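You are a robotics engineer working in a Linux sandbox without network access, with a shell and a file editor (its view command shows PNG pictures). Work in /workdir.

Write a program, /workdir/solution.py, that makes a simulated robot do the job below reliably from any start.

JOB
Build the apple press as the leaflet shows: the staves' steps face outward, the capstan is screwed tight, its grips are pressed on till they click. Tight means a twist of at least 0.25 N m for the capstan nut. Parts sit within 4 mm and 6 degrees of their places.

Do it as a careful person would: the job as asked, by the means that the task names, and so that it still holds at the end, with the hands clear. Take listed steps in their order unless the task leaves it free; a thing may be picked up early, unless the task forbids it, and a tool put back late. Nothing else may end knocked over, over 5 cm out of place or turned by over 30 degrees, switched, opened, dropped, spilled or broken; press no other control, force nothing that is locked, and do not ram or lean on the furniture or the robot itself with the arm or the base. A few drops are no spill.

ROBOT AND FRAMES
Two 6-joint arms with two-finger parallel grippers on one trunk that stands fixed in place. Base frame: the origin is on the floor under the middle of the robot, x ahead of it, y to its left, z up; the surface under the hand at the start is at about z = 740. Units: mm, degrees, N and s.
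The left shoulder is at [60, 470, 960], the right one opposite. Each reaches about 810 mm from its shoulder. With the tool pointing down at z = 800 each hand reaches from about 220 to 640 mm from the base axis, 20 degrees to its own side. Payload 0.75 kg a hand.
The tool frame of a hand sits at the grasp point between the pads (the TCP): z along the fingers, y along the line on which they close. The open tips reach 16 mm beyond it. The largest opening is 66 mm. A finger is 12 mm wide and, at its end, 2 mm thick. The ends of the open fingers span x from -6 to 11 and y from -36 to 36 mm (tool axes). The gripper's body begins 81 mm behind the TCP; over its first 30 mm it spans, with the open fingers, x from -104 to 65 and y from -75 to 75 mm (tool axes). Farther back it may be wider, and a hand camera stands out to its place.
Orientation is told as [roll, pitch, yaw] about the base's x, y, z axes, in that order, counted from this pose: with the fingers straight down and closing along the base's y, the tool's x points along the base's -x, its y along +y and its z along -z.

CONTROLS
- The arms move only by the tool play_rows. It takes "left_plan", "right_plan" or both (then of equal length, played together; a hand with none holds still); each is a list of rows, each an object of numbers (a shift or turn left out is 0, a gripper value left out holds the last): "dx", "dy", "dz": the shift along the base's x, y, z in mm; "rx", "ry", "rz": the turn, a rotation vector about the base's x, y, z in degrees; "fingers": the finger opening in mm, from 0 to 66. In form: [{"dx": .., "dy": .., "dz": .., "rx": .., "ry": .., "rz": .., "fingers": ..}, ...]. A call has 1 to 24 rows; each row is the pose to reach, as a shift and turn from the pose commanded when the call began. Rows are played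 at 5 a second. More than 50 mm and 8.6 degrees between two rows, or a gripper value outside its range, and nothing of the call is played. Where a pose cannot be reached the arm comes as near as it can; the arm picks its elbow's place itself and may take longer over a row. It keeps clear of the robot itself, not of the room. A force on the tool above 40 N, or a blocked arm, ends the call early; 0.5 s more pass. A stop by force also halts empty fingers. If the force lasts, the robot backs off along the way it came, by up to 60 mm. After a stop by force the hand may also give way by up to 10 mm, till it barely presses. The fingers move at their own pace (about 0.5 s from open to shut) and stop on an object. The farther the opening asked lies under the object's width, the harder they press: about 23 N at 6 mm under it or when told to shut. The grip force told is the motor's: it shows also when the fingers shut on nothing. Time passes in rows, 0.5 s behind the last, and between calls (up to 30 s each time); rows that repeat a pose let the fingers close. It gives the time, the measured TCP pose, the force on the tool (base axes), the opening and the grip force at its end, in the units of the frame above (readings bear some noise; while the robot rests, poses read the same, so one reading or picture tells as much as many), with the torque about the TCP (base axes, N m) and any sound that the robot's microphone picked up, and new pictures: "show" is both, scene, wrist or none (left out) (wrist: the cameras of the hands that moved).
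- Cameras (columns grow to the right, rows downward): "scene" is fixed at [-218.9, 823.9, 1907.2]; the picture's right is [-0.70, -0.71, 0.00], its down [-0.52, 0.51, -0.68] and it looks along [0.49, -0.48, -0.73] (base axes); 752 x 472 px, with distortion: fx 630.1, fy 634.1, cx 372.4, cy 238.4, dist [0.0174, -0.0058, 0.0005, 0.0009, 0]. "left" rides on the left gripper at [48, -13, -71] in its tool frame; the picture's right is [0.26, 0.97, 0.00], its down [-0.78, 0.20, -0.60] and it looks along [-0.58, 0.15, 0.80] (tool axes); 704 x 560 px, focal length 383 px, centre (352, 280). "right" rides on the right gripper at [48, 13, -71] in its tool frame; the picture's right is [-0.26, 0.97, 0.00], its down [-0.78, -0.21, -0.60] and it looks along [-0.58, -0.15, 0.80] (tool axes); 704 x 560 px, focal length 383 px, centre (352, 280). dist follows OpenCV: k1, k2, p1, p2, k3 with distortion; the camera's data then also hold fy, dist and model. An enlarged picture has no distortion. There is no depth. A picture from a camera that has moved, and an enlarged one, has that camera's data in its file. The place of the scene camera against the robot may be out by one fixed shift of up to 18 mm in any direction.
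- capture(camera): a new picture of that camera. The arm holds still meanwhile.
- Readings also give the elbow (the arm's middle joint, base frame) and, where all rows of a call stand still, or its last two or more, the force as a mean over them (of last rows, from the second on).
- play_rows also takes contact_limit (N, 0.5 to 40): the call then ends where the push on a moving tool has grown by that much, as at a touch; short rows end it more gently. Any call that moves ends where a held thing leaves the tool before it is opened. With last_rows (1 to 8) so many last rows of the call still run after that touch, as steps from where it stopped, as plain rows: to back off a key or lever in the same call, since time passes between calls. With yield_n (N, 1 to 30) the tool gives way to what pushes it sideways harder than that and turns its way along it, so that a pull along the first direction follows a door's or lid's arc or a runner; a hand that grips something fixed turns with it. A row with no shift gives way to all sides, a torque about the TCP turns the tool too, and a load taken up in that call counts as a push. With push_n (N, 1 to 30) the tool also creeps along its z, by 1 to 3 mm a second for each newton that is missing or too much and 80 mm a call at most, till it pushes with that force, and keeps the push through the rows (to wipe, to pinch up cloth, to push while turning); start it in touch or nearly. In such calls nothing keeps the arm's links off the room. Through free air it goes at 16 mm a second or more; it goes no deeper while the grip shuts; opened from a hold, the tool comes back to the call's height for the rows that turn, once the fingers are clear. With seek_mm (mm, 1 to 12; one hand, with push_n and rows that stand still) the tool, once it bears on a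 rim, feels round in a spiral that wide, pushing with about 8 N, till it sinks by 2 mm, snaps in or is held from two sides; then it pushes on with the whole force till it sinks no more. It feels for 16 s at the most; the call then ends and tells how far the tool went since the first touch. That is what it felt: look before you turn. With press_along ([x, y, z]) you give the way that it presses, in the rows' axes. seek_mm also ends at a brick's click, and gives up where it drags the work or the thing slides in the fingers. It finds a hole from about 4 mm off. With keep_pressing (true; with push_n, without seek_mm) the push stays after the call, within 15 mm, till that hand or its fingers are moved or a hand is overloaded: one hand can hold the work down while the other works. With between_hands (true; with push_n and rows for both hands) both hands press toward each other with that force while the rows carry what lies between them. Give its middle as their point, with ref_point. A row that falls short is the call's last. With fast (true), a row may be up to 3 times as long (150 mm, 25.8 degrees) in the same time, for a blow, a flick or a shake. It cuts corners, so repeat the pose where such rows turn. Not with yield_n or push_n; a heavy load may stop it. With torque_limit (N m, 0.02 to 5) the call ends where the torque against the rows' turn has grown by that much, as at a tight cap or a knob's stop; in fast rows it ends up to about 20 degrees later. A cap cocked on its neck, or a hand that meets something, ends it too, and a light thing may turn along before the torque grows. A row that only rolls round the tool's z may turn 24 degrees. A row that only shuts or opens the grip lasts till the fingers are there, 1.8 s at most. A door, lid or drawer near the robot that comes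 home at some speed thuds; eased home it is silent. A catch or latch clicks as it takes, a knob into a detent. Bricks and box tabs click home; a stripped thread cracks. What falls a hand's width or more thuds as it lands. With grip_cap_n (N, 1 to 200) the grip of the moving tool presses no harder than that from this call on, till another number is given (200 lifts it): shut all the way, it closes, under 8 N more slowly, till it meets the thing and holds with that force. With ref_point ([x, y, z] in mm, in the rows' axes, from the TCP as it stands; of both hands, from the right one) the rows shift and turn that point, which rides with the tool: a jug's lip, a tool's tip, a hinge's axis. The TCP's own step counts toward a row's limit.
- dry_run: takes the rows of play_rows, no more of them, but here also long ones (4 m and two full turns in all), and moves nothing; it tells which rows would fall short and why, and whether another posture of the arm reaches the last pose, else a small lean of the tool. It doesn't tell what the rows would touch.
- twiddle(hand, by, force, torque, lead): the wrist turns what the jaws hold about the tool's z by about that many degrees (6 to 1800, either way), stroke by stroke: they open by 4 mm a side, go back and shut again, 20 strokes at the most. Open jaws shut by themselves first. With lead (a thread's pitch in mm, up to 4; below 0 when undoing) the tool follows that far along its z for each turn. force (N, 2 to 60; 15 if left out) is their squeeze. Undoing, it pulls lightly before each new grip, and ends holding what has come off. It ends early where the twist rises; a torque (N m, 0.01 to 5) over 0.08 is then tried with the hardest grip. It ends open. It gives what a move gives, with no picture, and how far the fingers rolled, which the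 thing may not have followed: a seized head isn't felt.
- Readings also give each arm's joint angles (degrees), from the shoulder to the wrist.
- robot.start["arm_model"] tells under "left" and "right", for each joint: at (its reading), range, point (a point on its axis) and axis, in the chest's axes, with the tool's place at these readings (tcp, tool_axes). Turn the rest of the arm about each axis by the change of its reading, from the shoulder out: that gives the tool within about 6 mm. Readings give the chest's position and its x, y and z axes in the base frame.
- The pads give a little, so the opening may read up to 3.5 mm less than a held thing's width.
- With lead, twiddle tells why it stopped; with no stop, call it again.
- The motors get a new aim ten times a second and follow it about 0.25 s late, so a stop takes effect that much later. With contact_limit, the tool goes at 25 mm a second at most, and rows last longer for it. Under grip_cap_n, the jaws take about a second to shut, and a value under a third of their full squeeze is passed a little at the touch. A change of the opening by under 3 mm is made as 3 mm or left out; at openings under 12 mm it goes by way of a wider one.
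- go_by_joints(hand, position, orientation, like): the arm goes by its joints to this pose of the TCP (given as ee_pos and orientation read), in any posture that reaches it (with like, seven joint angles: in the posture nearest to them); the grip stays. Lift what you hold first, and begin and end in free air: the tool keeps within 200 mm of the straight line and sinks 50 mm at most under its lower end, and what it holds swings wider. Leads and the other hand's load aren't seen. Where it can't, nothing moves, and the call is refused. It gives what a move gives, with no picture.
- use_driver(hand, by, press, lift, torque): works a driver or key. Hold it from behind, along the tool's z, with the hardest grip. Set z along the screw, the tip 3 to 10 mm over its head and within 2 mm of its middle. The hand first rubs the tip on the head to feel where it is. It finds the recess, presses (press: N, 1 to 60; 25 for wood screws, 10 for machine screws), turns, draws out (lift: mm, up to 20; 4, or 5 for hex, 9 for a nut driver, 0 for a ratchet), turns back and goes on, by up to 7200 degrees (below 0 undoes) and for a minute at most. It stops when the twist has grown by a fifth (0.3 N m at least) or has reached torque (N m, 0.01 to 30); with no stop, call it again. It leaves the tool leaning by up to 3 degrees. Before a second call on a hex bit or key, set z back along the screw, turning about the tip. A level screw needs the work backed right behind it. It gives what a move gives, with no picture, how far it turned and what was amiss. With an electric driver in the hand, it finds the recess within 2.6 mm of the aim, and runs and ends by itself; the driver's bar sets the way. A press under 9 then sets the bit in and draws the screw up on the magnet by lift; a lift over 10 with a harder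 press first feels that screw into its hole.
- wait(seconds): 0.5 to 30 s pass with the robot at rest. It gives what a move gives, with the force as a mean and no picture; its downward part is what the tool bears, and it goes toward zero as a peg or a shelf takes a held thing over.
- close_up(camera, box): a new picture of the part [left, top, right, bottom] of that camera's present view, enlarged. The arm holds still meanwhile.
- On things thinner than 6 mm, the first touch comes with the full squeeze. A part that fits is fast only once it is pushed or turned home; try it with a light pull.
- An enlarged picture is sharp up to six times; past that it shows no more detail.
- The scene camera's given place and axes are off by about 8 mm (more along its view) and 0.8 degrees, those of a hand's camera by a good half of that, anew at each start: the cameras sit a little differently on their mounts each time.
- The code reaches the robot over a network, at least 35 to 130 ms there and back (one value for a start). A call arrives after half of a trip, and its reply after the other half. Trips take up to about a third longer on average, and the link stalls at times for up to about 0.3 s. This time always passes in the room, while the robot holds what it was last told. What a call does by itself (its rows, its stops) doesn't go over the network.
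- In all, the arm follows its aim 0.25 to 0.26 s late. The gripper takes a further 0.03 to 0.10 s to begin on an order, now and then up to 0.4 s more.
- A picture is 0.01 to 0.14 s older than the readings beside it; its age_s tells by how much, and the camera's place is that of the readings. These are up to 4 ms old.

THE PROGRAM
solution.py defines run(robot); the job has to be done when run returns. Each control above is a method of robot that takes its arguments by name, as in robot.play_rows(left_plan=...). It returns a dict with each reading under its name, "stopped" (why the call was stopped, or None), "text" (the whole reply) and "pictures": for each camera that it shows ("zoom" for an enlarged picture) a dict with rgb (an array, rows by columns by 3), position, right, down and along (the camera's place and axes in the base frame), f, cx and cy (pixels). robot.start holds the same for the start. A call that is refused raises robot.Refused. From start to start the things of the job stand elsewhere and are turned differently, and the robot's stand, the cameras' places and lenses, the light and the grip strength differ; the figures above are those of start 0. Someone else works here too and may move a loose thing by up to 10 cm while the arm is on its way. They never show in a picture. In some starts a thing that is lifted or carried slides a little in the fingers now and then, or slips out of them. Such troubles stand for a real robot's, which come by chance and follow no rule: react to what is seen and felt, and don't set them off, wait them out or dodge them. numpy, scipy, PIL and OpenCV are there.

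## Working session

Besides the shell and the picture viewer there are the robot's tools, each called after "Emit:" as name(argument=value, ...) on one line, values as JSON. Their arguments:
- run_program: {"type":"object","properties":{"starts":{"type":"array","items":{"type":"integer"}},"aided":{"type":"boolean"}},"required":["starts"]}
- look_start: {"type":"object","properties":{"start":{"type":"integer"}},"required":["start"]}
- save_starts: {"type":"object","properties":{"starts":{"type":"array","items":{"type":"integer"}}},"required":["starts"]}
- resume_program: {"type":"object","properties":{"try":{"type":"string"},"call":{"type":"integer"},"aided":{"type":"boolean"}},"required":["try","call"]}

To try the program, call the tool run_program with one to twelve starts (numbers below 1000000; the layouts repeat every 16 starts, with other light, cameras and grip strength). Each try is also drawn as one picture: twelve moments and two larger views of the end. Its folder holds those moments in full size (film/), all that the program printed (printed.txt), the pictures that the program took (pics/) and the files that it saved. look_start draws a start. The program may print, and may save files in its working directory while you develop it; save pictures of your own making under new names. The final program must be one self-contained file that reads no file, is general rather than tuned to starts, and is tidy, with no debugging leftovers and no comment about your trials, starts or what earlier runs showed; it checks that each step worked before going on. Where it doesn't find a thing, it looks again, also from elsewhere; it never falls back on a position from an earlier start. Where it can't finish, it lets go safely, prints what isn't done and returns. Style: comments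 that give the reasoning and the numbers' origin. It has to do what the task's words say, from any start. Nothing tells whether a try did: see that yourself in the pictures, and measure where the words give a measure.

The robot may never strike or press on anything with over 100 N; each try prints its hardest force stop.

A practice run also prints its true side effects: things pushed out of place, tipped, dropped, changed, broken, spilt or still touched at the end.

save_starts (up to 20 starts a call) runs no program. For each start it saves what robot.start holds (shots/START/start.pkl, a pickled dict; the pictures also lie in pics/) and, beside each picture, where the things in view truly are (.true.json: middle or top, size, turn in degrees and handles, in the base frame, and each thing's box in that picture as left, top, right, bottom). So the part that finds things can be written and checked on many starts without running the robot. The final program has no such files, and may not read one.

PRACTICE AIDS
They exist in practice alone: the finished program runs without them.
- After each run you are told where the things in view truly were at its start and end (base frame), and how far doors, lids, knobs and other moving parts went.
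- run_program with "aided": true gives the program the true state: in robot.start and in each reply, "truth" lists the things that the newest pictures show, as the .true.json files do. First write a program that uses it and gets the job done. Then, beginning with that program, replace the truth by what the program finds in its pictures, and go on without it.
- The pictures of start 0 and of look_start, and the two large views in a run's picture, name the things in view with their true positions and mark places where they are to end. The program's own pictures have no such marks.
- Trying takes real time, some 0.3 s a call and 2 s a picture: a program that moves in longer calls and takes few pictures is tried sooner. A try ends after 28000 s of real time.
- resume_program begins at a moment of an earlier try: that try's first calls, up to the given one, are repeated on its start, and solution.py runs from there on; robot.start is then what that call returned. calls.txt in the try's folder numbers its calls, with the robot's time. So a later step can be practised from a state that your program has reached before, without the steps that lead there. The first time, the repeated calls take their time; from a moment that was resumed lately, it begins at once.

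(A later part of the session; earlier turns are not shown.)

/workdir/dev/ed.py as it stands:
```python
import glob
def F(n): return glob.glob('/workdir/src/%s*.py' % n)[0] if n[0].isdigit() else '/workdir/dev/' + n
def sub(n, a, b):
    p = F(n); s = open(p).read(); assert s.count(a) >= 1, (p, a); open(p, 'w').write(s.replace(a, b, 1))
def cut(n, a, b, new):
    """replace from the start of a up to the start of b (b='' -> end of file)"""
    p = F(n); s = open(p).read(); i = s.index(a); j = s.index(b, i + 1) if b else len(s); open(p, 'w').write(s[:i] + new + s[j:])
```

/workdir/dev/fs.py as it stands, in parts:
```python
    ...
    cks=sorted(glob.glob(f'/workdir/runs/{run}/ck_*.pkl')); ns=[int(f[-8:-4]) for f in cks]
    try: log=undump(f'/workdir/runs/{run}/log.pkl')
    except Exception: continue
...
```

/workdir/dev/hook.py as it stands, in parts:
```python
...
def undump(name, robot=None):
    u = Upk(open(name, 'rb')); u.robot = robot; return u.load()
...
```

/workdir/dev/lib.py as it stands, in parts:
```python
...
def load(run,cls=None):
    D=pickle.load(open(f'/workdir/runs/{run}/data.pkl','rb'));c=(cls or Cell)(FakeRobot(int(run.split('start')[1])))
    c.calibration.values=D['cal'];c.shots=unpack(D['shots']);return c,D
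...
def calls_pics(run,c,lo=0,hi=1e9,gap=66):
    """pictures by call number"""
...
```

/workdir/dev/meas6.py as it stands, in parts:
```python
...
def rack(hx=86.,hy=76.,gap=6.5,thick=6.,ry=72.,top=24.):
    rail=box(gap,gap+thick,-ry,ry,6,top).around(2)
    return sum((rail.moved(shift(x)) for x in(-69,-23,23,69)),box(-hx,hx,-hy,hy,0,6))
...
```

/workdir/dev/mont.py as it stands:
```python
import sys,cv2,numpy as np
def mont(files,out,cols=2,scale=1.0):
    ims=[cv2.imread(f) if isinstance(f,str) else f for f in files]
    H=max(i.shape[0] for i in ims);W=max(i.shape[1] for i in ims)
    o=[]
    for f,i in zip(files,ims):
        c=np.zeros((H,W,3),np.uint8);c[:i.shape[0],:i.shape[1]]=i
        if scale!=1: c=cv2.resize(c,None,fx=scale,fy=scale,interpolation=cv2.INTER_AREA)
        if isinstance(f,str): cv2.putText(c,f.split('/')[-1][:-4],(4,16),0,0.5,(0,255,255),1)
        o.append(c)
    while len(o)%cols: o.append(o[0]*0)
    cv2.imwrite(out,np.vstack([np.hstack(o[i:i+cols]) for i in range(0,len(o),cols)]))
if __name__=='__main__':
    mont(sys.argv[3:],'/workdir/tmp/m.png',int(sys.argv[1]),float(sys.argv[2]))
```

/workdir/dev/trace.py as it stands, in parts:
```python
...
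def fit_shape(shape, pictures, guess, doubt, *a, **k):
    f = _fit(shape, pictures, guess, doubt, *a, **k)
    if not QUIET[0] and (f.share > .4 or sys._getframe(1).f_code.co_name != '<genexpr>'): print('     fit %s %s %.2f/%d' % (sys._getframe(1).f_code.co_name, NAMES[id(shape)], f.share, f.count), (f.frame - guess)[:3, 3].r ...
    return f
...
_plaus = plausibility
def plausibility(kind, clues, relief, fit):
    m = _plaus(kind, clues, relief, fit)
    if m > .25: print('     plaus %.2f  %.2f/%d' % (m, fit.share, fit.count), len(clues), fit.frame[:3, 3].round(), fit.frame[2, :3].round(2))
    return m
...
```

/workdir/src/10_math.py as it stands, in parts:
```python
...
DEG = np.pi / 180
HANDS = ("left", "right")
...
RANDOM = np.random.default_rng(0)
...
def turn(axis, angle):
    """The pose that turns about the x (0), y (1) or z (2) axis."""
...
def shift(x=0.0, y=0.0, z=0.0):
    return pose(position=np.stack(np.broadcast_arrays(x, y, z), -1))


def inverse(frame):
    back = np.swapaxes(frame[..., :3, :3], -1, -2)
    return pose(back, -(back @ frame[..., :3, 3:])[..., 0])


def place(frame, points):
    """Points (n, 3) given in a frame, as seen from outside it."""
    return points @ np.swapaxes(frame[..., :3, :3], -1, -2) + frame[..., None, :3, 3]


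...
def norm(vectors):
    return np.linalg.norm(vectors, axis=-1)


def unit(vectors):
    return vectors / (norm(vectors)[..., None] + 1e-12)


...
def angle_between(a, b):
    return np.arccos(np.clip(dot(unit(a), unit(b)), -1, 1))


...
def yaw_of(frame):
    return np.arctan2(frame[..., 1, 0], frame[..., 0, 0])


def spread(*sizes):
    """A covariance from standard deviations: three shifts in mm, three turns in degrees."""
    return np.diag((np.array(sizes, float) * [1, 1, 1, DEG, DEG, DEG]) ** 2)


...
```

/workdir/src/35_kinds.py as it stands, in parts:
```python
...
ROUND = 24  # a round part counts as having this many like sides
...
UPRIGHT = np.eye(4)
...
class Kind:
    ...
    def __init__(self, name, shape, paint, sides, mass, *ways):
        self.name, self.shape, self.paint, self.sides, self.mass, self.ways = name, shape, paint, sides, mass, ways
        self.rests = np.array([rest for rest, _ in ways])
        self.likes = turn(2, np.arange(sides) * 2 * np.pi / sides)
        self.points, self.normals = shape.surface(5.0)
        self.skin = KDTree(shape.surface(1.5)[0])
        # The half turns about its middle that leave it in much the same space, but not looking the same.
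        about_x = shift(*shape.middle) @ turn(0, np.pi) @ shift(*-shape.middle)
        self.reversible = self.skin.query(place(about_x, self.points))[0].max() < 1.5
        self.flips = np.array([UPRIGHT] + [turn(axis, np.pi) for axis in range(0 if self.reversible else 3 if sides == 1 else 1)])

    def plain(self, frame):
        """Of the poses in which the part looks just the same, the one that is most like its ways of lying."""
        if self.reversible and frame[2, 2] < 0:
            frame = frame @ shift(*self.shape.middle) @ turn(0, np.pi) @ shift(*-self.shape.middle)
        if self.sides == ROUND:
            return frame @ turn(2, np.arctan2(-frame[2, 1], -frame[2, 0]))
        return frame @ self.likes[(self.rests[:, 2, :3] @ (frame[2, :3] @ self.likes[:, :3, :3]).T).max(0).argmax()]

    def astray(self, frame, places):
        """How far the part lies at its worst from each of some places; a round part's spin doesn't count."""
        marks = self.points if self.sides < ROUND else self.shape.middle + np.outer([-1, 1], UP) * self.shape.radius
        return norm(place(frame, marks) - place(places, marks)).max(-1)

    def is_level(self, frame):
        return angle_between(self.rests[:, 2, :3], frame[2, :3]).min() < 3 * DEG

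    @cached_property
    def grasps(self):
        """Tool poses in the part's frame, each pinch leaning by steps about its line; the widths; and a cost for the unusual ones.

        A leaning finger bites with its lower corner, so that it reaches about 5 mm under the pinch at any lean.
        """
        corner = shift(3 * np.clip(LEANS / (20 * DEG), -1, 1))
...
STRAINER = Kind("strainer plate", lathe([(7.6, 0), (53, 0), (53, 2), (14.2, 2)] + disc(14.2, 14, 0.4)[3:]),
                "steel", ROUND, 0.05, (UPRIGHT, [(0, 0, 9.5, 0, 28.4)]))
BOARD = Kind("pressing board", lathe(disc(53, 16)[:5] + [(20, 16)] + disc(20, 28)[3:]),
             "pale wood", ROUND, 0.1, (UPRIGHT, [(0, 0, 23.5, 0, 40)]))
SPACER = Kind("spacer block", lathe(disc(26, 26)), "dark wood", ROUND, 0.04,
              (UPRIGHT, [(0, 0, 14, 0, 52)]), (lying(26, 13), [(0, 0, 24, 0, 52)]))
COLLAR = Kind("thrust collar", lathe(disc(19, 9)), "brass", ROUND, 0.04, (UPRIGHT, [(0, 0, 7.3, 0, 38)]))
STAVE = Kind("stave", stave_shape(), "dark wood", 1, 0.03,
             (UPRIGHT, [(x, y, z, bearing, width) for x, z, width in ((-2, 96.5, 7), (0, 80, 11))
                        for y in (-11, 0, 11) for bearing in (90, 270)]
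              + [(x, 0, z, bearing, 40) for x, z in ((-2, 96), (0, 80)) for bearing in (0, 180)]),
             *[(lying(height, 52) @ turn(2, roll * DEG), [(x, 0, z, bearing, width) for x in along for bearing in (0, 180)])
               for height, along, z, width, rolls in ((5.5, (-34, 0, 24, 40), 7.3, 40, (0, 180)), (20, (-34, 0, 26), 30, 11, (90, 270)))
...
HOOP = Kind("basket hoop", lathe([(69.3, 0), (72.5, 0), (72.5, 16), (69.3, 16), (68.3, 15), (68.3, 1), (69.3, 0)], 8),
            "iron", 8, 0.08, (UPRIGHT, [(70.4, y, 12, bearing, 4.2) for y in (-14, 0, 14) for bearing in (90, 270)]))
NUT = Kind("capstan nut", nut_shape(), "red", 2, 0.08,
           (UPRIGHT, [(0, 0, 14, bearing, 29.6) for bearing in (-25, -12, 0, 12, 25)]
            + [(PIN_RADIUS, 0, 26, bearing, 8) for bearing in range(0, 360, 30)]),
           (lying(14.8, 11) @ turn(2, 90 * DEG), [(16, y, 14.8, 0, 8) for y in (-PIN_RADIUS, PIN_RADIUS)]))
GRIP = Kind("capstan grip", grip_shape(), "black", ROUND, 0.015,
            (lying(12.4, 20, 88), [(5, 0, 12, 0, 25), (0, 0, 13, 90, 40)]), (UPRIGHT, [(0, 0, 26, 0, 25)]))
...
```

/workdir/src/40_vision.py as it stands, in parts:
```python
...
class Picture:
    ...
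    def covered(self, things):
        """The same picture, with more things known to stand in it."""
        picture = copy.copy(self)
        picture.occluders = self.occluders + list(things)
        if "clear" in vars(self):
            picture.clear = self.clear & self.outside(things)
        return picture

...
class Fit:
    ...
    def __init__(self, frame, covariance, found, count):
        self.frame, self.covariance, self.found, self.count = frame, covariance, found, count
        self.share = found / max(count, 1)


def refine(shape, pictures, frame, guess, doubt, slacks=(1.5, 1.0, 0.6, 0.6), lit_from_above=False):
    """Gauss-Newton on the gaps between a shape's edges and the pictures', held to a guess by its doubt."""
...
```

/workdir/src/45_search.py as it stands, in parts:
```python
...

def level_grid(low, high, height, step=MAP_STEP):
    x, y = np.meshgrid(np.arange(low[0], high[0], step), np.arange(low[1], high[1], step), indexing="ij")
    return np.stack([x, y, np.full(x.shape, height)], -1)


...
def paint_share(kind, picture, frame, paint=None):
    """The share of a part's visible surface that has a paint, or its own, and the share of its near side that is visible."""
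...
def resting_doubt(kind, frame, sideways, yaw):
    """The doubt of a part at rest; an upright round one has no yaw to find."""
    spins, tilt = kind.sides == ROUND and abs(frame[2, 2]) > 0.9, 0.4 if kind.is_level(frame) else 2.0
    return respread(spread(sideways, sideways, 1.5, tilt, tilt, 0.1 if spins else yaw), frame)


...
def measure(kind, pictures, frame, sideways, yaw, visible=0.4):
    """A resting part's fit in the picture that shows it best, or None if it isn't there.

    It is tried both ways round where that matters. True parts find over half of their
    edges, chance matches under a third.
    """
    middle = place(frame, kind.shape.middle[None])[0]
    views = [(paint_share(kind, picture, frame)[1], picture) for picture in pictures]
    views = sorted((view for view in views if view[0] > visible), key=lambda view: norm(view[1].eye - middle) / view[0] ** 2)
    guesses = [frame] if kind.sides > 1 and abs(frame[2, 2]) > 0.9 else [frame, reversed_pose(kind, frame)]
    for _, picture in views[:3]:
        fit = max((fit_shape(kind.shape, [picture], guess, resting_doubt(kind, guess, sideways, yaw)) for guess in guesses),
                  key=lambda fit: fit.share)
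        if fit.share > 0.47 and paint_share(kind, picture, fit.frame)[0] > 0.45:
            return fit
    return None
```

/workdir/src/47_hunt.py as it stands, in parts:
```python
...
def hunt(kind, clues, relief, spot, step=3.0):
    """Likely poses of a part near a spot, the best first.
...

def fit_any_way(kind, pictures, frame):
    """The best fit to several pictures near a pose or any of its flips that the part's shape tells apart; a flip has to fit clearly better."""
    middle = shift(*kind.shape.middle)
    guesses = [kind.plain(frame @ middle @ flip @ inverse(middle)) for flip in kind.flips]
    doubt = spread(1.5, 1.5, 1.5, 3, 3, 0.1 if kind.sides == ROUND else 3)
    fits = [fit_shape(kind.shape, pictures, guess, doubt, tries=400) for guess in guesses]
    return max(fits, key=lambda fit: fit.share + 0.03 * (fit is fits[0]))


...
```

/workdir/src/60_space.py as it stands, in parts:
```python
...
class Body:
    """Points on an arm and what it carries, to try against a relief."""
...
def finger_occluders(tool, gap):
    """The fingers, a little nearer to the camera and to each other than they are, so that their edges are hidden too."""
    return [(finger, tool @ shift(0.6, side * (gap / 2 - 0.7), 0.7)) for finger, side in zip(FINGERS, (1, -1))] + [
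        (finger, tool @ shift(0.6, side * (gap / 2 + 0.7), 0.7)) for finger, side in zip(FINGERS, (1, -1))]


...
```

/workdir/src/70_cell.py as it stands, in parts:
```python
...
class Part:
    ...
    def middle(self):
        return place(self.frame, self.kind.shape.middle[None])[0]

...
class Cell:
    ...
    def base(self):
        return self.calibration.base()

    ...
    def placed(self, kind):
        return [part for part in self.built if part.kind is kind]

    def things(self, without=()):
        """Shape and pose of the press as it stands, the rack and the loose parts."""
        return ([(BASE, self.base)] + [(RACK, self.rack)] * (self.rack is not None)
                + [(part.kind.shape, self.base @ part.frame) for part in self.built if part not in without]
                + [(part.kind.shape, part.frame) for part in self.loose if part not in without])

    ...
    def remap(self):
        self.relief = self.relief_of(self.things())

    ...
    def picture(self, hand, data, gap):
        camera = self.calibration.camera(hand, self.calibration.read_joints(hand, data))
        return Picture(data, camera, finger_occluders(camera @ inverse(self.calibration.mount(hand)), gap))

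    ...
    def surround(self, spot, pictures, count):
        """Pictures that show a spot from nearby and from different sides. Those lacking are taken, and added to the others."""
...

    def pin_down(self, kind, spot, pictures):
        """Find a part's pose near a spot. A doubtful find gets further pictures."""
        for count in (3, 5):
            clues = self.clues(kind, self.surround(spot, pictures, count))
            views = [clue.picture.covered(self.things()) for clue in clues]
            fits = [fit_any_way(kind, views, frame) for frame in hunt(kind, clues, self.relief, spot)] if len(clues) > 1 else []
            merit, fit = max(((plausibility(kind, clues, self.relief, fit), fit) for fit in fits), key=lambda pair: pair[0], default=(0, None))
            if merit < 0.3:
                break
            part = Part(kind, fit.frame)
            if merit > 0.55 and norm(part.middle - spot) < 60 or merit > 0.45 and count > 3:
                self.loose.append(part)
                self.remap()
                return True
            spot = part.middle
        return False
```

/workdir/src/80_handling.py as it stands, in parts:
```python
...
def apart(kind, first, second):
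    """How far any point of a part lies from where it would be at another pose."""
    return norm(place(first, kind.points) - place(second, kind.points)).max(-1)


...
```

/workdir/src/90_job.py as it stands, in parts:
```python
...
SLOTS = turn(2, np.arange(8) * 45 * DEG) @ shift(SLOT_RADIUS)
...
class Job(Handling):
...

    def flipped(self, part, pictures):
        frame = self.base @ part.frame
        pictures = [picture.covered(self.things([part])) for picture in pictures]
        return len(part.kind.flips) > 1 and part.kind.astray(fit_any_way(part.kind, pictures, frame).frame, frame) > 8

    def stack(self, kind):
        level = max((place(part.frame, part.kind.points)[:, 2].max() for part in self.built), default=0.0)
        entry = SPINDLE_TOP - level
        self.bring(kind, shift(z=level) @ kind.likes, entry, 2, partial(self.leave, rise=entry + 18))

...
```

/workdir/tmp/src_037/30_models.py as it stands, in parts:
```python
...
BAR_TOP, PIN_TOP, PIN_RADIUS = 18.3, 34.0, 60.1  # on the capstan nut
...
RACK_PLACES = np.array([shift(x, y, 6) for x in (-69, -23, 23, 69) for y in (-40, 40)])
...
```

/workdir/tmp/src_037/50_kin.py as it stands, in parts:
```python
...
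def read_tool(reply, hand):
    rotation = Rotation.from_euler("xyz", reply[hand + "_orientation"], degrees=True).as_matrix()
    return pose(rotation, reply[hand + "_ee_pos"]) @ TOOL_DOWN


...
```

```bash
cd /workdir; for d in runs/038_*; do grep -A3 'plan capstan grip' $d/printed.txt | grep -E 'genexpr' | awk '{printf "%s ", $5} END{print ""}'; done; grep -h -B1 -A1 'plaus' runs/038_start4[35]/printed.txt | cut -c1-120 | head -50; grep -h 'fit_any_way capstan\|fit_any_way str\|fit_any_way press' runs/038_start4[02]/printed.txt | cut -c1-100 | head -30
```

```text
0.80/176 0.51/130 0.73/186 0.53/124 0.77/111 0.44/125 
0.74/175 0.52/123 0.70/227 0.50/120 0.81/123 

0.87/168 0.70/245 0.62/135 0.84/123 
0.83/112 0.86/175 0.52/124 0.77/116 0.49/112 
0.88/130 0.51/108 0.78/127 0.50/168 
0.72/182 0.80/115 0.42/111 0.80/168 0.83/126 0.88/125 

  #95 SEARCH thrust collar (110, 220) [551. -39. 744.]
     plaus 0.71  0.65/378 3 [560. -34. 739.] [-0.04  0.01  1.  ]
  #108 SEARCHED True [560.3 -34.  739.3] [-0.04  0.01  1.  ] cpu 34
--
  #132 SEARCH strainer plate (110, 220) [481.  97. 799.]
     plaus 0.65  0.60/514 3 [481.  96. 791.] [-0.01 -0.    1.  ]
     plaus 0.64  0.59/512 3 [481.  96. 790.] [-0.01 -0.02  1.  ]
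     plaus 0.57  0.52/796 5 [481.  96. 792.] [-0.01  0.01  1.  ]
     plaus 0.57  0.52/804 5 [481.  96. 792.] [-0.01 -0.01  1.  ]
     plaus 0.57  0.52/795 5 [481.  96. 792.] [0.01 0.   1.  ]
  #154 SEARCHED True [481.2  96.4 792.4] [0.01 0.   1.  ] cpu 47
--
  #169 SEARCH pressing board (110, 220) [ 716. -360.  787.]
     plaus 0.83  0.77/965 3 [ 715. -365.  740.] [-0.01 -0.01  1.  ]
  #175 SEARCHED True [ 715.2 -364.5  739.9] [-0.01 -0.01  1.  ] cpu 56
--
  #554 SEARCH capstan nut (110, 220) [557. -76. 923.]
     plaus 0.80  0.74/999 3 [ 653. -258.  739.] [-0.   -0.01  1.  ]
     plaus 0.79  0.73/995 3 [ 653. -258.  739.] [-0.   -0.01  1.  ]
     plaus 0.80  0.74/995 3 [ 653. -258.  739.] [-0.01 -0.    1.  ]
  #585 SEARCHED True [ 653.  -258.3  739.1] [-0.   -0.01  1.  ] cpu 123
--
  #68 SEARCH capstan grip (110, 220) [ 732. -397.  753.]
     plaus 0.82  0.76/396 3 [ 761. -317.  750.] [-1.   -0.    0.07]
     plaus 0.50  0.48/406 3 [ 766. -320.  744.] [-0.97 -0.    0.23]
  #78 SEARCHED True [ 761.1 -317.3  749.6] [-1.   -0.    0.07] cpu 34
--
  #144 SEARCH capstan grip (110, 220) [ 753. -414.  751.]
     plaus 0.58  0.52/527 3 [ 760. -381.  753.] [-0.99  0.   -0.14]
     plaus 0.55  0.49/533 3 [ 758. -381.  756.] [-0.99 -0.   -0.14]
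  #154 SEARCHED True [ 759.5 -380.7  752.8] [-0.99  0.   -0.14] cpu 75
--
  #253 SEARCH thrust collar (110, 220) [ 596. -104.  860.]
     plaus 0.71  0.65/374 3 [ 592. -114.  740.] [-0.04 -0.01  1.  ]
     plaus 0.71  0.65/374 3 [ 593. -114.  739.] [-0.01  0.01  1.  ]
  #268 SEARCHED True [ 593.  -113.9  739.5] [-0.01  0.01  1.  ] cpu 89
--
  #291 SEARCH thrust collar (110, 220) [ 563. -186.  744.]
     plaus 0.81  0.75/377 3 [ 569. -177.  739.] [-0.02  0.    1.  ]
  #302 SEARCHED True [ 568.8 -176.9  739.3] [-0.02  0.    1.  ] cpu 99
--
  #867 SEARCH capstan grip (110, 220) [ 478. -411.  776.]
     plaus 0.82  0.76/487 3 [ 474. -393.  750.] [-1.    0.    0.05]
     plaus 0.82  0.76/486 3 [ 474. -393.  750.] [-1.   -0.    0.04]
  #877 SEARCHED True [ 473.6 -393.   749.5] [-1.    0.    0.05] cpu 178
     fit fit_any_way strainer plate 0.75/142 [ 0.2 -0.1 -0.2] [-0.  -0.1  0. ]
     fit fit_any_way strainer plate 0.44/106 [-1.6  0.3  0.5] [ 9.9 -5.3  0.1]
     fit fit_any_way pressing board 0.91/52 [0.1 0.  0. ] [ 0.1  0.5 -0. ]
     fit fit_any_way pressing board 0.58/52 [-2.  -1.4 -2.4] [-3.9  5.5  0. ]
     fit fit_any_way capstan nut 0.76/262 [ 0.1  0.  -0.1] [ 0.  -0.1  0. ]
     fit fit_any_way capstan nut 0.50/133 [-1.2  0.5 -1.7] [ 1.  -3.4  0.8]
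     fit fit_any_way capstan grip 0.94/49 [-0.1 -0.1  0. ] [-0.2  0.2  0. ]
     fit fit_any_way capstan grip 0.56/79 [-0.1  0.8 -4.1] [ 0.8 -1.7  0. ]
     fit fit_any_way capstan grip 0.89/107 [ 0. -0.  0.] [-0.  0. -0.]
     fit fit_any_way capstan grip 0.46/216 [-2.  -2.6 -3.4] [ 4.  -2.8  0. ]
     fit fit_any_way strainer plate 0.70/149 [ 0.  -0.2 -0.2] [ 0.  -0.1  0. ]
     fit fit_any_way strainer plate 0.39/106 [-0.3 -0.2 -1.4] [ 6.   8.4 -0.1]
     fit fit_any_way pressing board 0.86/163 [ 0.  0. -0.] [0. 0. 0.]
     fit fit_any_way pressing board 0.28/173 [ 0.4 -0.1 -0.8] [-7.9 -1.  -0. ]
     fit fit_any_way capstan nut 0.80/256 [ 0.1  0.1 -0. ] [-0. -0.  0.]
     fit fit_any_way capstan nut 0.33/148 [-0.9 -0.2 -3.1] [-1.4  0.9 -0.6]
     fit fit_any_way capstan grip 0.92/42 [0.1 0.7 0.1] [-0.3 -0.  -0. ]
     fit fit_any_way capstan grip 0.35/73 [-0.  -0.7 -0.4] [-0.2  0.8  0. ]
     fit fit_any_way capstan grip 0.88/136 [-0.   0.1  0.2] [-0.2  0.   0. ]
     fit fit_any_way capstan grip 0.51/253 [-0.1  2.8 -1.4] [-3.9 -1.4 -0. ]
```

```bash
cd /workdir; cat > /tmp/e.py <<'E'
from ed import *
sub('40','''        self.share = found / max(count, 1)
''','''        self.share = found / max(count, 1)
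        self.surplus = found - 0.3 * count  # over chance; unlike the share, it doesn't favour a pose that shows fewer edges
''')
cut('35','        # The half turns about its middle','    def plain','''        # Half turns about its middle leave it in much the same space. Those that don't leave it looking the same are its flips.
        self.halves = shift(*shape.middle) @ np.array([turn(axis, np.pi) for axis in range(3)]) @ shift(*-shape.middle)
        self.reversible = self.skin.query(place(self.halves[0], self.points))[0].max() < 1.5
        self.flips = np.r_[[UPRIGHT], self.halves[:0 if self.reversible else 3 if sides == 1 else 1]]

''')
sub('35','frame = frame @ shift(*self.shape.middle) @ turn(0, np.pi) @ shift(*-self.shape.middle)','frame = frame @ self.halves[0]')
sub('35','''    def is_level(self, frame):
        return angle_between(self.rests[:, 2, :3], frame[2, :3]).min() < 3 * DEG
''','''    def is_level(self, frame):
        return angle_between(self.rests[:, 2, :3], frame[2, :3]).min() < 3 * DEG

    def levelled(self, frame, height):
        """The most like pose in which the part lies on a level floor."""
        rest = self.rests[angle_between(self.rests[:, 2, :3], frame[2, :3]).argmin()]
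        level = turn(2, yaw_of(frame @ inverse(rest))) @ rest
        return shift(*((frame - level) @ np.r_[self.shape.middle, 1])[:2], height) @ level
''')
sub('45','''        fit = max((fit_shape(kind.shape, [picture], guess, resting_doubt(kind, guess, sideways, yaw)) for guess in guesses),
                  key=lambda fit: fit.share)
''','''        fits = [fit_shape(kind.shape, [picture], guess, resting_doubt(kind, guess, sideways, yaw)) for guess in guesses]
        fit = fits[-1] if fits[-1].surplus > fits[0].surplus + CLEAR_LEAD else fits[0]
''')
sub('45','''def level_grid(''','''CLEAR_LEAD = 10.0  # in edge samples: a wrong flip of a stave leads by 3 at most in a picture, the right one by about 18


def level_grid(''')
cut('47','def fit_any_way','def plausibility','''def flip_fits(kind, pictures, frame):
    """Fits held close to a pose and to each of its flips, so that they differ only in the edges that tell these apart."""
    return [refine(kind.shape, pictures, guess, guess, spread(*[0.3] * 6), (0.6,)) for guess in map(kind.plain, frame @ kind.flips)]


def fit_any_way(kind, pictures, frame, table):
    """The best fit near a pose or any of its flips. If one that lies level on the table is nearly as good, that is taken."""
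    guesses = [kind.plain(guess) for guess in frame @ kind.flips]
    doubt = spread(1.5, 1.5, 1.5, 3, 3, 0.1 if kind.sides == ROUND else 3)
    choices = [(1.0, fit_shape(kind.shape, pictures, guess, doubt, tries=400)) for guess in guesses]
    for guess in guesses:
        level = kind.levelled(guess, table)
        if kind.astray(guess, level) < 12:
            choices.append((1.15, fit_shape(kind.shape, pictures, level, resting_doubt(kind, level, 2, 4), tries=400)))
    fit = max(choices, key=lambda choice: choice[0] * choice[1].surplus)[1]
    return max(flip_fits(kind, pictures, fit.frame), key=lambda fit: fit.surplus)


''')
cut('70','    def pin_down','','''    def pin_down(self, kind, spot, pictures):
        """Find a part's pose near a spot. A doubtful find gets further pictures, as does one that might lie another way round."""
        for count in (3, 5):
            clues = self.clues(kind, self.surround(spot, pictures, count))
            views = [clue.picture.covered(self.things()) for clue in clues]
            fits = [fit_any_way(kind, views, frame, self.table) for frame in hunt(kind, clues, self.relief, spot)] if len(clues) > 1 else []
            merit, fit = max(((plausibility(kind, clues, self.relief, fit), fit) for fit in fits), key=lambda pair: pair[0], default=(0, None))
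            if merit < 0.3:
                break
            part = Part(kind, fit.frame)
            clear = all(other.surplus < fit.surplus - 2 * CLEAR_LEAD for other in flip_fits(kind, views, fit.frame)[1:])
            if merit > 0.55 and clear and norm(part.middle - spot) < 60 or merit > 0.45 and count > 3:
                self.loose.append(part)
                self.remap()
                return True
            spot = part.middle
        return False
''')
cut('90','    def flipped','    def stack','''    def flipped(self, part, pictures):
        fits = flip_fits(part.kind, [picture.covered(self.things([part])) for picture in pictures], self.base @ part.frame)
        return max(fit.surplus for fit in fits) > fits[0].surplus + CLEAR_LEAD

''')
E
dev/x /tmp/e.py; ls runs/*/case_*.pkl; cat > dev/cases.py <<'E'
"""re-run pin_down on saved cases: dev/x cases.py glob..."""
from lib import *
def true_of(run,n,kind,near):
    try: log=undump(f'/workdir/runs/{run}/log.pkl')
    except Exception: return None
    T=[t for e in log if n-12<=e['n']<=n+8 for t in e['r'].get('truth',[]) or [] if t['name']==kind.name]
    return T and min(T,key=lambda t:norm(np.subtract(t['centre'],near)))
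_p=plausibility
def plausibility(kind,clues,relief,fit):
    m=_p(kind,clues,relief,fit); OUT.append((m,fit,len(clues))); return m
import lib; lib.plausibility=plausibility
for g in sys.argv[1:]:
  for f in sorted(glob.glob('/workdir/runs/'+g)):
    c,kind,spot,r=undump(f); c.bodies={h:Body(a) for h,a in c.arms.items()}
    old=c.loose.pop() if r else None
    c.remap(); c.best_view=lambda *a:None; OUT=[]; t=time.time()
    ps=[c.picture(*s) for s in c.shots]; ok=c.pin_down(kind,spot,ps); p=c.loose[-1] if ok else None
    m,fit,n=max([o for o in OUT if o[2]==OUT[-1][2]],key=lambda o:o[0]) if OUT else (0,None,0)
    tr=true_of(f.split('/')[-2],int(f.split('_')[-2]),kind,p.middle if p else spot)
    lead=p and (lambda F:np.array([F[0].surplus-x.surplus for x in F[1:]]).round())(flip_fits(kind,[q.covered(c.things([p])) for q in c.surround(p.middle,ps,n)],p.frame))
    print(f[14:-4],kind.name[-6:],'%.0fs'%(time.time()-t),'old',old and (old.middle.round(),old.frame[2,:3].round(2)),'new %.2f/%d'%(m,n),p and (p.middle.round(),p.frame[2,:3].round(2),lead),'true',tr and (np.round(tr['centre']),round(tr['yaw']),round(tr.get('tilt',0))),flush=True)
E
time dev/x cases.py '038*/case_*.pkl' | sed 's/array//g'
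```

```text
runs/038_start38/case_0080_1.pkl
runs/038_start40/case_0132_1.pkl
runs/038_start41/case_0109_1.pkl
runs/038_start41/case_0143_2.pkl
runs/038_start41/case_0187_3.pkl
runs/038_start41/case_0231_4.pkl
runs/038_start41/case_0293_5.pkl
runs/038_start42/case_0474_1.pkl
runs/038_start43/case_0108_1.pkl
runs/038_start43/case_0154_2.pkl
runs/038_start43/case_0175_3.pkl
runs/038_start43/case_0563_4.pkl
runs/038_start43/case_0585_5.pkl
runs/038_start44/case_0606_1.pkl
runs/038_start44/case_0615_2.pkl
runs/038_start45/case_0078_1.pkl
runs/038_start45/case_0154_2.pkl
runs/038_start45/case_0268_3.pkl
runs/038_start45/case_0302_4.pkl
runs/038_start45/case_0877_5.pkl
runs/038_start47/case_0364_1.pkl
runs/038_start47/case_0414_2.pkl
runs/038_start47/case_0437_3.pkl
runs/038_start47/case_0450_4.pkl
runs/038_start47/case_0492_5.pkl
runs/038_start47/case_0494_6.pkl
runs/038_start47/case_0514_7.pkl
038_start38/case_0080_1 n grip 3s old (([ 722., -239.,  752.]), ([-1.  , -0.  ,  0.01])) new 0.71/3 (([ 722., -239.,  752.]), ([-1.  ,  0.  ,  0.03]), ([190.])) true (([ 724., -239.,  752.]), 56, 88)
038_start40/case_0132_1 n grip 3s old (([ 645., -260.,  752.]), ([-1.  ,  0.  ,  0.03])) new 0.65/3 (([ 645., -261.,  752.]), ([-1.  ,  0.  ,  0.04]), ([165.])) true (([ 633., -273.,  752.]), 92, 87)
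038_start41/case_0109_1 an nut 3s old (([666.,  56., 755.]), ([-0.01, -0.02,  1.  ])) new 0.78/3 (([666.,  56., 756.]), ([ 0., -0.,  1.]), ([479.])) true (([664.,  59., 757.]), 130, 0)
038_start41/case_0143_2 an nut 3s old (([678.,  82., 757.]), ([-0.01,  0.  ,  1.  ])) new 0.82/3 (([678.,  82., 757.]), ([-0.01,  0.  ,  1.  ]), ([443.])) true (([675.,  84., 757.]), 122, 0)
038_start41/case_0187_3 an nut 3s old (([657.,  60., 756.]), ([-0.  ,  0.01,  1.  ])) new 0.79/3 (([657.,  60., 756.]), ([-0.,  0.,  1.]), ([512.])) true (([655.,  63., 757.]), 131, 0)
038_start41/case_0231_4 an nut 3s old (([681.,  82., 756.]), ([-0.  ,  0.02,  1.  ])) new 0.68/3 (([681.,  83., 756.]), ([0.01, 0.  , 1.  ]), ([376.])) true (([678.,  85., 757.]), 135, 0)
038_start41/case_0293_5 n grip 3s old (([522., -16., 752.]), ([-1.  ,  0.  ,  0.03])) new 0.73/3 (([522., -16., 752.]), ([-1.  ,  0.  ,  0.04]), ([194.])) true (([ 653., -215.,  753.]), -35, 88)
038_start42/case_0474_1 an nut 3s old (([ 566., -104.,  759.]), ([ 0.  , -0.01,  1.  ])) new 0.56/3 (([ 566., -103.,  759.]), ([-0., -0.,  1.]), ([256.])) true (([ 563., -100.,  757.]), -93, 0)
038_start43/case_0108_1 collar 2s old (([560., -34., 744.]), ([-0.04,  0.01,  1.  ])) new 0.72/3 (([560., -34., 744.]), ([-0., -0.,  1.]), ([], dtype=float64)) true (([563., -30., 744.]), -45, 0)
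038_start43/case_0154_2  plate 7s old (([481.,  96., 799.]), ([0.01, 0.  , 1.  ])) new 0.57/5 (([481.,  97., 799.]), ([-0.02, -0.  ,  1.  ]), ([193.])) true (([485.,  99., 799.]), 47, 0)
038_start43/case_0175_3  board 3s old (([ 715., -365.,  754.]), ([-0.01, -0.01,  1.  ])) new 0.84/3 (([ 715., -365.,  754.]), ([-0.01, -0.  ,  1.  ]), ([296.])) true (([ 721., -360.,  754.]), 9, 0)
038_start43/case_0563_4 an nut 5s old None new 0.44/2 None true (([ 658., -254.,  757.]), -43, 0)
038_start43/case_0585_5 an nut 4s old (([ 653., -258.,  756.]), ([-0.  , -0.01,  1.  ])) new 0.79/3 (([ 653., -258.,  756.]), ([-0., -0.,  1.]), ([416.])) true (([ 658., -254.,  757.]), -43, 0)
038_start44/case_0606_1 n grip 2s old None new 0.29/3 None true (([ 383., -412.,  752.]), 50, 87)
038_start44/case_0615_2 n grip 3s old (([ 387., -408.,  752.]), ([-1.  , -0.  ,  0.06])) new 0.83/3 (([ 387., -408.,  752.]), ([-1.  , -0.  ,  0.04]), ([136.])) true (([ 383., -412.,  752.]), 50, 87)
038_start45/case_0078_1 n grip 3s old (([ 753., -336.,  751.]), ([-1.  , -0.  ,  0.07])) new 0.81/3 (([ 753., -336.,  751.]), ([-1.  ,  0.  ,  0.04]), ([218.])) true (([ 755., -337.,  752.]), -22, 87)
038_start45/case_0154_2 n grip 3s old (([ 763., -400.,  750.]), ([-0.99,  0.  , -0.14])) new 0.82/3 (([ 762., -402.,  752.]), ([-1.  , -0.  ,  0.03]), ([203.])) true (([ 764., -403.,  752.]), 6, 88)
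038_start45/case_0268_3 collar 3s old (([ 593., -114.,  744.]), ([-0.01,  0.01,  1.  ])) new 0.72/3 (([ 593., -114.,  744.]), ([-0., -0.,  1.]), ([], dtype=float64)) true (([ 595., -115.,  744.]), 110, 0)
038_start45/case_0302_4 collar 2s old (([ 569., -177.,  744.]), ([-0.02,  0.  ,  1.  ])) new 0.80/3 (([ 569., -177.,  744.]), ([-0.,  0.,  1.]), ([], dtype=float64)) true (([ 571., -178.,  744.]), 122, 0)
038_start45/case_0877_5 n grip 3s old (([ 476., -413.,  751.]), ([-1.  ,  0.  ,  0.05])) new 0.82/3 (([ 476., -413.,  751.]), ([-1.  ,  0.  ,  0.04]), ([204.])) true (([431., -76., 934.]), 58, 0)
038_start47/case_0364_1 stave 4s old (([526., 174., 844.]), ([ 0.01,  0.  , -1.  ])) new 0.59/3 (([527., 174., 843.]), ([-0.01,  0.  ,  1.  ]), ([25., 23., 47.])) true (([535., 166., 844.]), 180, 0)
038_start47/case_0414_2 stave 11s old None new 0.39/5 None true (([438., 390., 798.]), -90, 0)
038_start47/case_0437_3 stave 10s old (([383., 397., 798.]), ([-0.,  0.,  1.])) new 0.49/5 (([383., 397., 797.]), ([0., 0., 1.]), ([ 47.,  42., 125.])) true (([392., 390., 798.]), -90, 0)
038_start47/case_0450_4 stave 12s old None new 0.41/5 None true (([392., 390., 798.]), -90, 0)
038_start47/case_0492_5 stave 4s old None new 0.27/3 None true (([448., 389., 798.]), -90, 12)
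038_start47/case_0494_6 stave 11s old (([337., 397., 798.]), ([0.01, 0.  , 1.  ])) new 0.55/5 (([337., 397., 798.]), ([0.01, 0.  , 1.  ]), ([28., 30., 83.])) true (([346., 390., 798.]), -90, 0)
038_start47/case_0514_7 stave 4s old (([438., 396., 797.]), ([0.21, 0.  , 0.98])) new 0.55/3 (([439., 396., 798.]), ([0.22, 0.  , 0.98]), ([43., 40., 58.])) true (([448., 389., 798.]), -90, 12)
real	2m3.299s
user	2m40.326s
sys	0m3.979s
```

```bash
cd /workdir; cat > /tmp/e.py <<'E'
from lib import *
R={}
for run in ['038_start%d'%n for n in (38,40,42,44,45,47)]:
    cks=sorted(glob.glob(f'/workdir/runs/{run}/ck_*.pkl')); ns=[int(f[-8:-4]) for f in cks]
    log=undump(f'/workdir/runs/{run}/log.pkl'); gaps,cur={},{h+'_finger_gap':66 for h in HANDS}
    for e in log: cur={**cur,**{k:v for k,v in e['r'].items() if k.endswith('gap') or k.endswith('grasp_force')}}; gaps[e['n']]=cur
    for k in range(len(cks)-1):
        if run.endswith('47') and ns[k]>340: break
        a,b=undump(cks[k]),undump(cks[k+1]); ta,tb=a.things(),b.things()
        both=ta+[t for t in tb if not any(t[0] is s and abs(g-t[1]).max()<2 for s,g in ta)]
        cand=[('slot',STAVE,b.base@s) for s in SLOTS]+[('rack',STAVE,b.rack@s) for s in RACK_PLACES]
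        lv=max((place(p.frame,p.kind.points)[:,2].max() for p in b.built if p.kind is not STAVE),default=0)
        nb=len(b.built)
        if nb<5: cand.append((nb,[STRAINER,BOARD,SPACER,SPACER,COLLAR][nb],b.base@shift(z=lv)))
        if nb==13: cand.append((nb,HOOP,b.base@shift(z=89)))
        if nb==14: cand.append((nb,NUT,b.base@shift(z=114)))
        if nb in(15,16): cand+=[('g',GRIP,b.base@b.placed(NUT)[0].frame@shift(x,0,BAR_TOP)) for x in (-60,60)]
        cand=[x for x in cand if not any(s is x[1].shape and norm((g-x[2])[:3,3])<10 for s,g in both)]
        for n,p in calls_pics(run,b,ns[k]+1,ns[k+1]):
            if max(gaps[n].get(h+'_grasp_force',0) for h in HANDS)>3: continue
            g=min(gaps[n][h+'_finger_gap'] for h in HANDS); p.occluders=finger_occluders(p.occluders[0][1]@shift(-.6,-(66/2-.7),-.7),g)
            for tag,kind,f in cand:
                if norm(p.eye-f[:3,3])>330 or (kind is STAVE and RANDOM.uniform()<.6): continue
                q=p.covered(both)
                if paint_share(kind,q,f)[1]<.2: continue
                fit=fit_shape(kind.shape,[q],f,resting_doubt(kind,f,3,3) if tag=='rack' else spread(1.5,1.5,3,1.5,1.5,.1 if kind.sides==ROUND else 1.5))
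                if fit.count>=30: R.setdefault((tag,kind.name),[]).append((round(fit.share,2),fit.count))
for k,v in R.items(): print(k,len(v),'median',np.median([x[0] for x in v]),[(float(a),b) for a,b in sorted(v)[-5:]])
E
time dev/x /tmp/e.py; cat runs/038_*/printed.txt | grep -E 'fit (refit|<genexpr>|check_hold) ' | awk '{n=$2" "$3" "($4 ~ /\//?"":$4); for(i=4;i<7;i++) if($i ~ /^[01]\.[0-9]+\//){split($i,a,"/"); if(a[2]>=30) print n, a[1]}}' | sort | awk '{k=$1" "$2" "($3 ~ /^[01]/?"":$3); v[k]=v[k]" "$NF; c[k]++} END{for(k in v){n=split(v[k],a," "); printf "%s n=%d low:", k, n; for(i=1;i<=8&&i<=n;i++) printf " %s", a[i]; print " med", a[int(n/2)+1]}}' | sort
```

```text
('slot', 'stave') 167 median 0.23 [(0.59, 56), (0.6, 60), (0.62, 64), (0.62, 86), (0.69, 67)]
(1, 'pressing board') 9 median 0.33 [(0.33, 206), (0.34, 203), (0.39, 104), (0.5, 78), (0.83, 81)]
(2, 'spacer block') 5 median 0.19 [(0.15, 145), (0.16, 169), (0.19, 161), (0.2, 51), (0.36, 151)]
(3, 'spacer block') 10 median 0.305 [(0.32, 92), (0.34, 90), (0.35, 169), (0.39, 156), (0.41, 147)]
(4, 'thrust collar') 6 median 0.21 [(0.17, 91), (0.18, 96), (0.24, 88), (0.27, 92), (0.3, 40)]
('rack', 'stave') 81 median 0.21 [(0.46, 56), (0.47, 55), (0.49, 44), (0.51, 78), (0.55, 139)]
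(13, 'basket hoop') 5 median 0.35 [(0.21, 170), (0.25, 236), (0.35, 94), (0.35, 105), (0.46, 126)]
(14, 'capstan nut') 5 median 0.22 [(0.2, 128), (0.21, 185), (0.22, 207), (0.25, 115), (0.28, 170)]
('g', 'capstan grip') 14 median 0.32 [(0.35, 91), (0.36, 129), (0.38, 83), (0.39, 118), (0.47, 88)]
<genexpr> basket hoop n=7 low: 0.50 0.68 0.72 0.77 0.81 0.82 0.88 med 0.77
<genexpr> capstan grip n=30 low: 0.42 0.44 0.49 0.50 0.50 0.51 0.51 0.52 med 0.74
<genexpr> capstan nut n=12 low: 0.73 0.74 0.75 0.76 0.77 0.77 0.77 0.79 med 0.77
<genexpr> pressing board n=12 low: 0.74 0.74 0.75 0.76 0.76 0.79 0.80 0.83 med 0.80
<genexpr> spacer block n=21 low: 0.62 0.65 0.68 0.69 0.70 0.71 0.72 0.83 med 0.87
<genexpr> stave  n=194 low: 0.41 0.41 0.41 0.41 0.41 0.42 0.43 0.44 med 0.68
<genexpr> strainer plate n=8 low: 0.66 0.67 0.68 0.70 0.74 0.77 0.78 0.80 med 0.74
<genexpr> thrust collar n=11 low: 0.69 0.76 0.77 0.78 0.78 0.86 0.88 0.89 med 0.86
check_hold basket hoop n=12 low: 0.61 0.70 0.74 0.80 0.86 0.86 0.87 0.88 med 0.87
check_hold capstan grip n=30 low: 0.59 0.64 0.69 0.70 0.71 0.73 0.77 0.77 med 0.81
check_hold capstan nut n=22 low: 0.14 0.18 0.21 0.28 0.30 0.35 0.37 0.40 med 0.61
check_hold pressing board n=9 low: 0.64 0.80 0.80 0.83 0.83 0.84 0.85 0.86 med 0.83
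check_hold spacer block n=22 low: 0.33 0.57 0.67 0.73 0.78 0.78 0.79 0.80 med 0.86
check_hold stave  n=129 low: 0.31 0.44 0.46 0.47 0.53 0.54 0.55 0.58 med 0.84
check_hold strainer plate n=9 low: 0.59 0.65 0.69 0.70 0.72 0.73 0.73 0.73 med 0.72
check_hold thrust collar n=10 low: 0.80 0.88 0.89 0.91 0.91 0.91 0.91 0.92 med 0.91
refit basket hoop n=7 low: 0.73 0.78 0.79 0.79 0.80 0.90 0.92 med 0.79
refit capstan grip n=12 low: 0.86 0.88 0.88 0.89 0.89 0.91 0.92 0.92 med 0.92
refit capstan nut n=110 low: 0.66 0.68 0.70 0.70 0.71 0.71 0.71 0.71 med 0.80
refit pressing board n=8 low: 0.67 0.75 0.77 0.78 0.78 0.86 0.91 0.91 med 0.78
refit spacer block n=16 low: 0.59 0.63 0.65 0.67 0.68 0.71 0.72 0.74 med 0.76
refit stave  n=72 low: 0.44 0.46 0.50 0.51 0.53 0.58 0.60 0.61 med 0.79
refit strainer plate n=7 low: 0.68 0.71 0.72 0.72 0.74 0.75 0.78 med 0.72
refit thrust collar n=8 low: 0.75 0.75 0.78 0.80 0.82 0.89 0.92 0.95 med 0.82
real	0m46.830s
user	0m46.981s
sys	0m0.791s
```

```bash
cd /workdir; cat > /tmp/e.py <<'E'
from ed import *
sub('45','fit.share > 0.47 and','fit.share > 0.43 and')
sub('45','''True parts find over half of their
    edges, chance matches under a third.''','''True parts find over half of their
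    edges, a little less in shade; chance matches about a quarter.''')
sub('70','merit > 0.45 and count > 3','merit > 0.4 and count > 3')
E
dev/x /tmp/e.py; for d in runs/035_start1 runs/035_start8 runs/038_*; do echo "## $d"; grep -v '^ *$' $d/printed.txt | awk '/ plan /{f=($3=="capstan" && $4=="nut" && $0 ~ / w 8 /); if($3=="capstan" && $4=="nut") print} f && /check_hold|taken|Trying|down|left the/{print}' | cut -c1-130; done
```

```text
## runs/035_start1
  #422 plan capstan nut right final 1.2 w 8 at [ 593. -412.  739.] lean 40/40
    #433 taken gap 7.4
     fit check_hold capstan nut 0.71/114 [-0.4 -0.7 -0.1] [-0.6  0.1  0.4]
    #444 down [0.9 0.4 0.3] gap 7.4
## runs/035_start8
## runs/038_start38
  #501 plan capstan nut right final 0.9 w 8 at [ 598. -169.  739.] lean 20/20
    #512 taken gap 7.4
     fit check_hold capstan nut 0.47/72 [-0.3 -0.3 -1.1] [-1.1  0.5  0.2]
     fit check_hold capstan nut 0.70/86 [ -8.1  -4.  -15.7] [-10.8  11.    3. ]
     fit check_hold capstan nut 0.68/87 [-0.1  0.8  0.1] [ 0.1 -0.2  0.8]
    #523 down [-0.   0.7 -0.5] gap 7.0
## runs/038_start40
  #512 plan capstan nut right final 0.9 w 8 at [ 669. -563.  739.] lean 30/30
    #526 taken gap 6.8
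     fit check_hold capstan nut 0.58/59 [-0.3  0.4  0.1] [ 0.4  0.6 -0.1]
    #532 down [-0.5  3.   1. ] gap 7.2
## runs/038_start41
## runs/038_start42
  #451 plan capstan nut right final 1.5 w 8 at [ 565. -102.  740.] lean 50/50
Trying to put the capstan nut on the spindle: the right fingers closed to 15 mm, not 8.
  #474 plan capstan nut right final 1.2 w 8 at [ 565. -104.  742.] lean 50/50
    #483 taken gap 7.0
     fit check_hold capstan nut 0.72/89 [ 0. -2. -1.] [-1.   0.5 -1.7]
     fit check_hold capstan nut 0.72/86 [-0.9 -1.3 -2.9] [-2.1  1.5 -0.1]
     fit check_hold capstan nut 0.74/87 [-0.1 -0.2 -0.4] [-0.5  0.1  0. ]
    #496 down [-2.5  1.7 -1.9] gap 7.3
## runs/038_start43
  #529 plan capstan nut right final 1.7 w 8 at [557. -93. 740.] lean 60/60
    #544 taken gap 7.4
     fit check_hold capstan nut 0.14/72 [-0.4  0.7  2.7] [ 0.7  0.5 -0.2]
     fit check_hold capstan nut 0.30/164 [ -0.4 -28.6 -32.1] [-41.5   1.2  -0.7]
     fit check_hold capstan nut 0.35/158 [  3.7 -33.2 -28. ] [-35.2  -0.2  -3.6]
Trying to put the capstan nut on the spindle: the capstan nut can't be made out in the fingers.
  #552 play_rows stopped in row 18 (right hand): the held thing left the tool; the commanded pose is now the measured one []
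Trying to put the capstan nut on the spindle: the right arm was stopped: stopped in row 18 (right hand): the held thing left the t
  #585 plan capstan nut right final 1.3 w 8 at [ 653. -258.  739.] lean 50/50
    #594 taken gap 7.4
     fit check_hold capstan nut 0.61/73 [-2.8 -1.3 -6.4] [-6.   1.4  2.3]
     fit check_hold capstan nut 0.63/83 [ 0.1 -0.  -0.3] [-0.6 -0.4  0. ]
    #607 down [-0.6  1.6 -0.4] gap 7.4
## runs/038_start44
  #417 plan capstan nut right final 1.5 w 8 at [ 597. -213.  740.] lean 50/50
    #428 taken gap 7.4
     fit check_hold capstan nut 0.28/174 [-0.6  2.2  4.2] [0.3 0.3 2.1]
     fit check_hold capstan nut 0.40/176 [-8.1  3.5  5.5] [-1.1  5.8  5.4]
     fit check_hold capstan nut 0.37/142 [-8.6 -0.4  5.2] [-1.4  8.4  1.5]
Trying to put the capstan nut on the spindle: the capstan nut can't be made out in the fingers.
     fit check_hold capstan nut 0.18/210 [-0.3  1.1 -1. ] [ 4.1  0.8 -0.1]
     fit check_hold capstan nut 0.21/209 [-0.3  0.  -1.1] [ 4.8  0.7 -0.5]
     fit check_hold capstan nut 0.46/39 [ 0.9 -2.9 24.3] [-11.   -2.    0.7]
  #441 plan capstan nut right final 1.0 w 8 at [ 521. -361.  740.] lean 40/40
Trying to put the capstan nut on the spindle: things round the capstan nut aren't where they were.
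  #443 plan capstan nut right final 1.6 w 8 at [ 421. -333.  739.] lean 60/60
Trying to put the capstan nut on the spindle: things round the capstan nut aren't where they were.
  #448 plan capstan nut right final 1.3 w 8 at [ 420. -332.  739.] lean 40/40
    #460 taken gap 7.4
     fit check_hold capstan nut 0.68/183 [ 0.3 -0.8  0.4] [ 1.7 -0.4 -2.3]
     fit check_hold capstan nut 0.70/177 [ 0.   0.1 -0. ] [ 0.2 -0.  -0.1]
    #473 down [-0.   1.3 -1.1] gap 7.4
## runs/038_start45
  #599 plan capstan nut right final 0.8 w 8 at [ 597. -311.  739.] lean 20/20
    #610 taken gap 7.2
     fit check_hold capstan nut 0.66/79 [-0.4 -1.6 -2.4] [-1.9  1.9 -0.6]
     fit check_hold capstan nut 0.66/75 [-0.  -0.1 -0. ] [-0.1  0.1 -0.1]
    #622 down [ 0.1 -0.1  0.2] gap 7.2
## runs/038_start47
```

```bash
cd /workdir; cat > /tmp/e.py <<'E'
from lib import *
for run,n in (('038_start38',512),('038_start40',526),('038_start42',483),('038_start43',544),('038_start43',594),('038_start44',428),('038_start44',460),('038_start45',610)):
    log=undump(f'/workdir/runs/{run}/log.pkl')
    e=[e for e in log if e['n']<=n-1 and 'right_ee_pos' in e['r']][-1]; T=read_tool(e['r'],'right')
    t=[t for e in log if n-12<=e['n']<=n-3 for t in e['r'].get('truth',[]) or [] if t['name']=='capstan nut'][-1]
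    bar=turn(2,t['yaw']*DEG)[:3,0]; s=np.sign((np.array(t['centre'])-T[:3,3])@bar)
    print(run,n,'closing line vs bar %.0f'%(np.arccos(abs(T[:3,1]@bar))/DEG),'lean %.0f'%(np.arccos(-T[2,2])/DEG),'fingers point toward hub %.2f'%(unit(T[:2,2])@bar[:2]*s))
E
dev/x /tmp/e.py
```

```text
038_start38 512 closing line vs bar 87 lean 21 fingers point toward hub 1.00
038_start40 526 closing line vs bar 90 lean 31 fingers point toward hub 0.99
038_start42 483 closing line vs bar 85 lean 54 fingers point toward hub 1.00
038_start43 544 closing line vs bar 63 lean 57 fingers point toward hub 0.87
038_start43 594 closing line vs bar 62 lean 48 fingers point toward hub 0.84
038_start44 428 closing line vs bar 57 lean 52 fingers point toward hub 0.87
038_start44 460 closing line vs bar 35 lean 40 fingers point toward hub 0.58
038_start45 610 closing line vs bar 88 lean 20 fingers point toward hub 1.00
```

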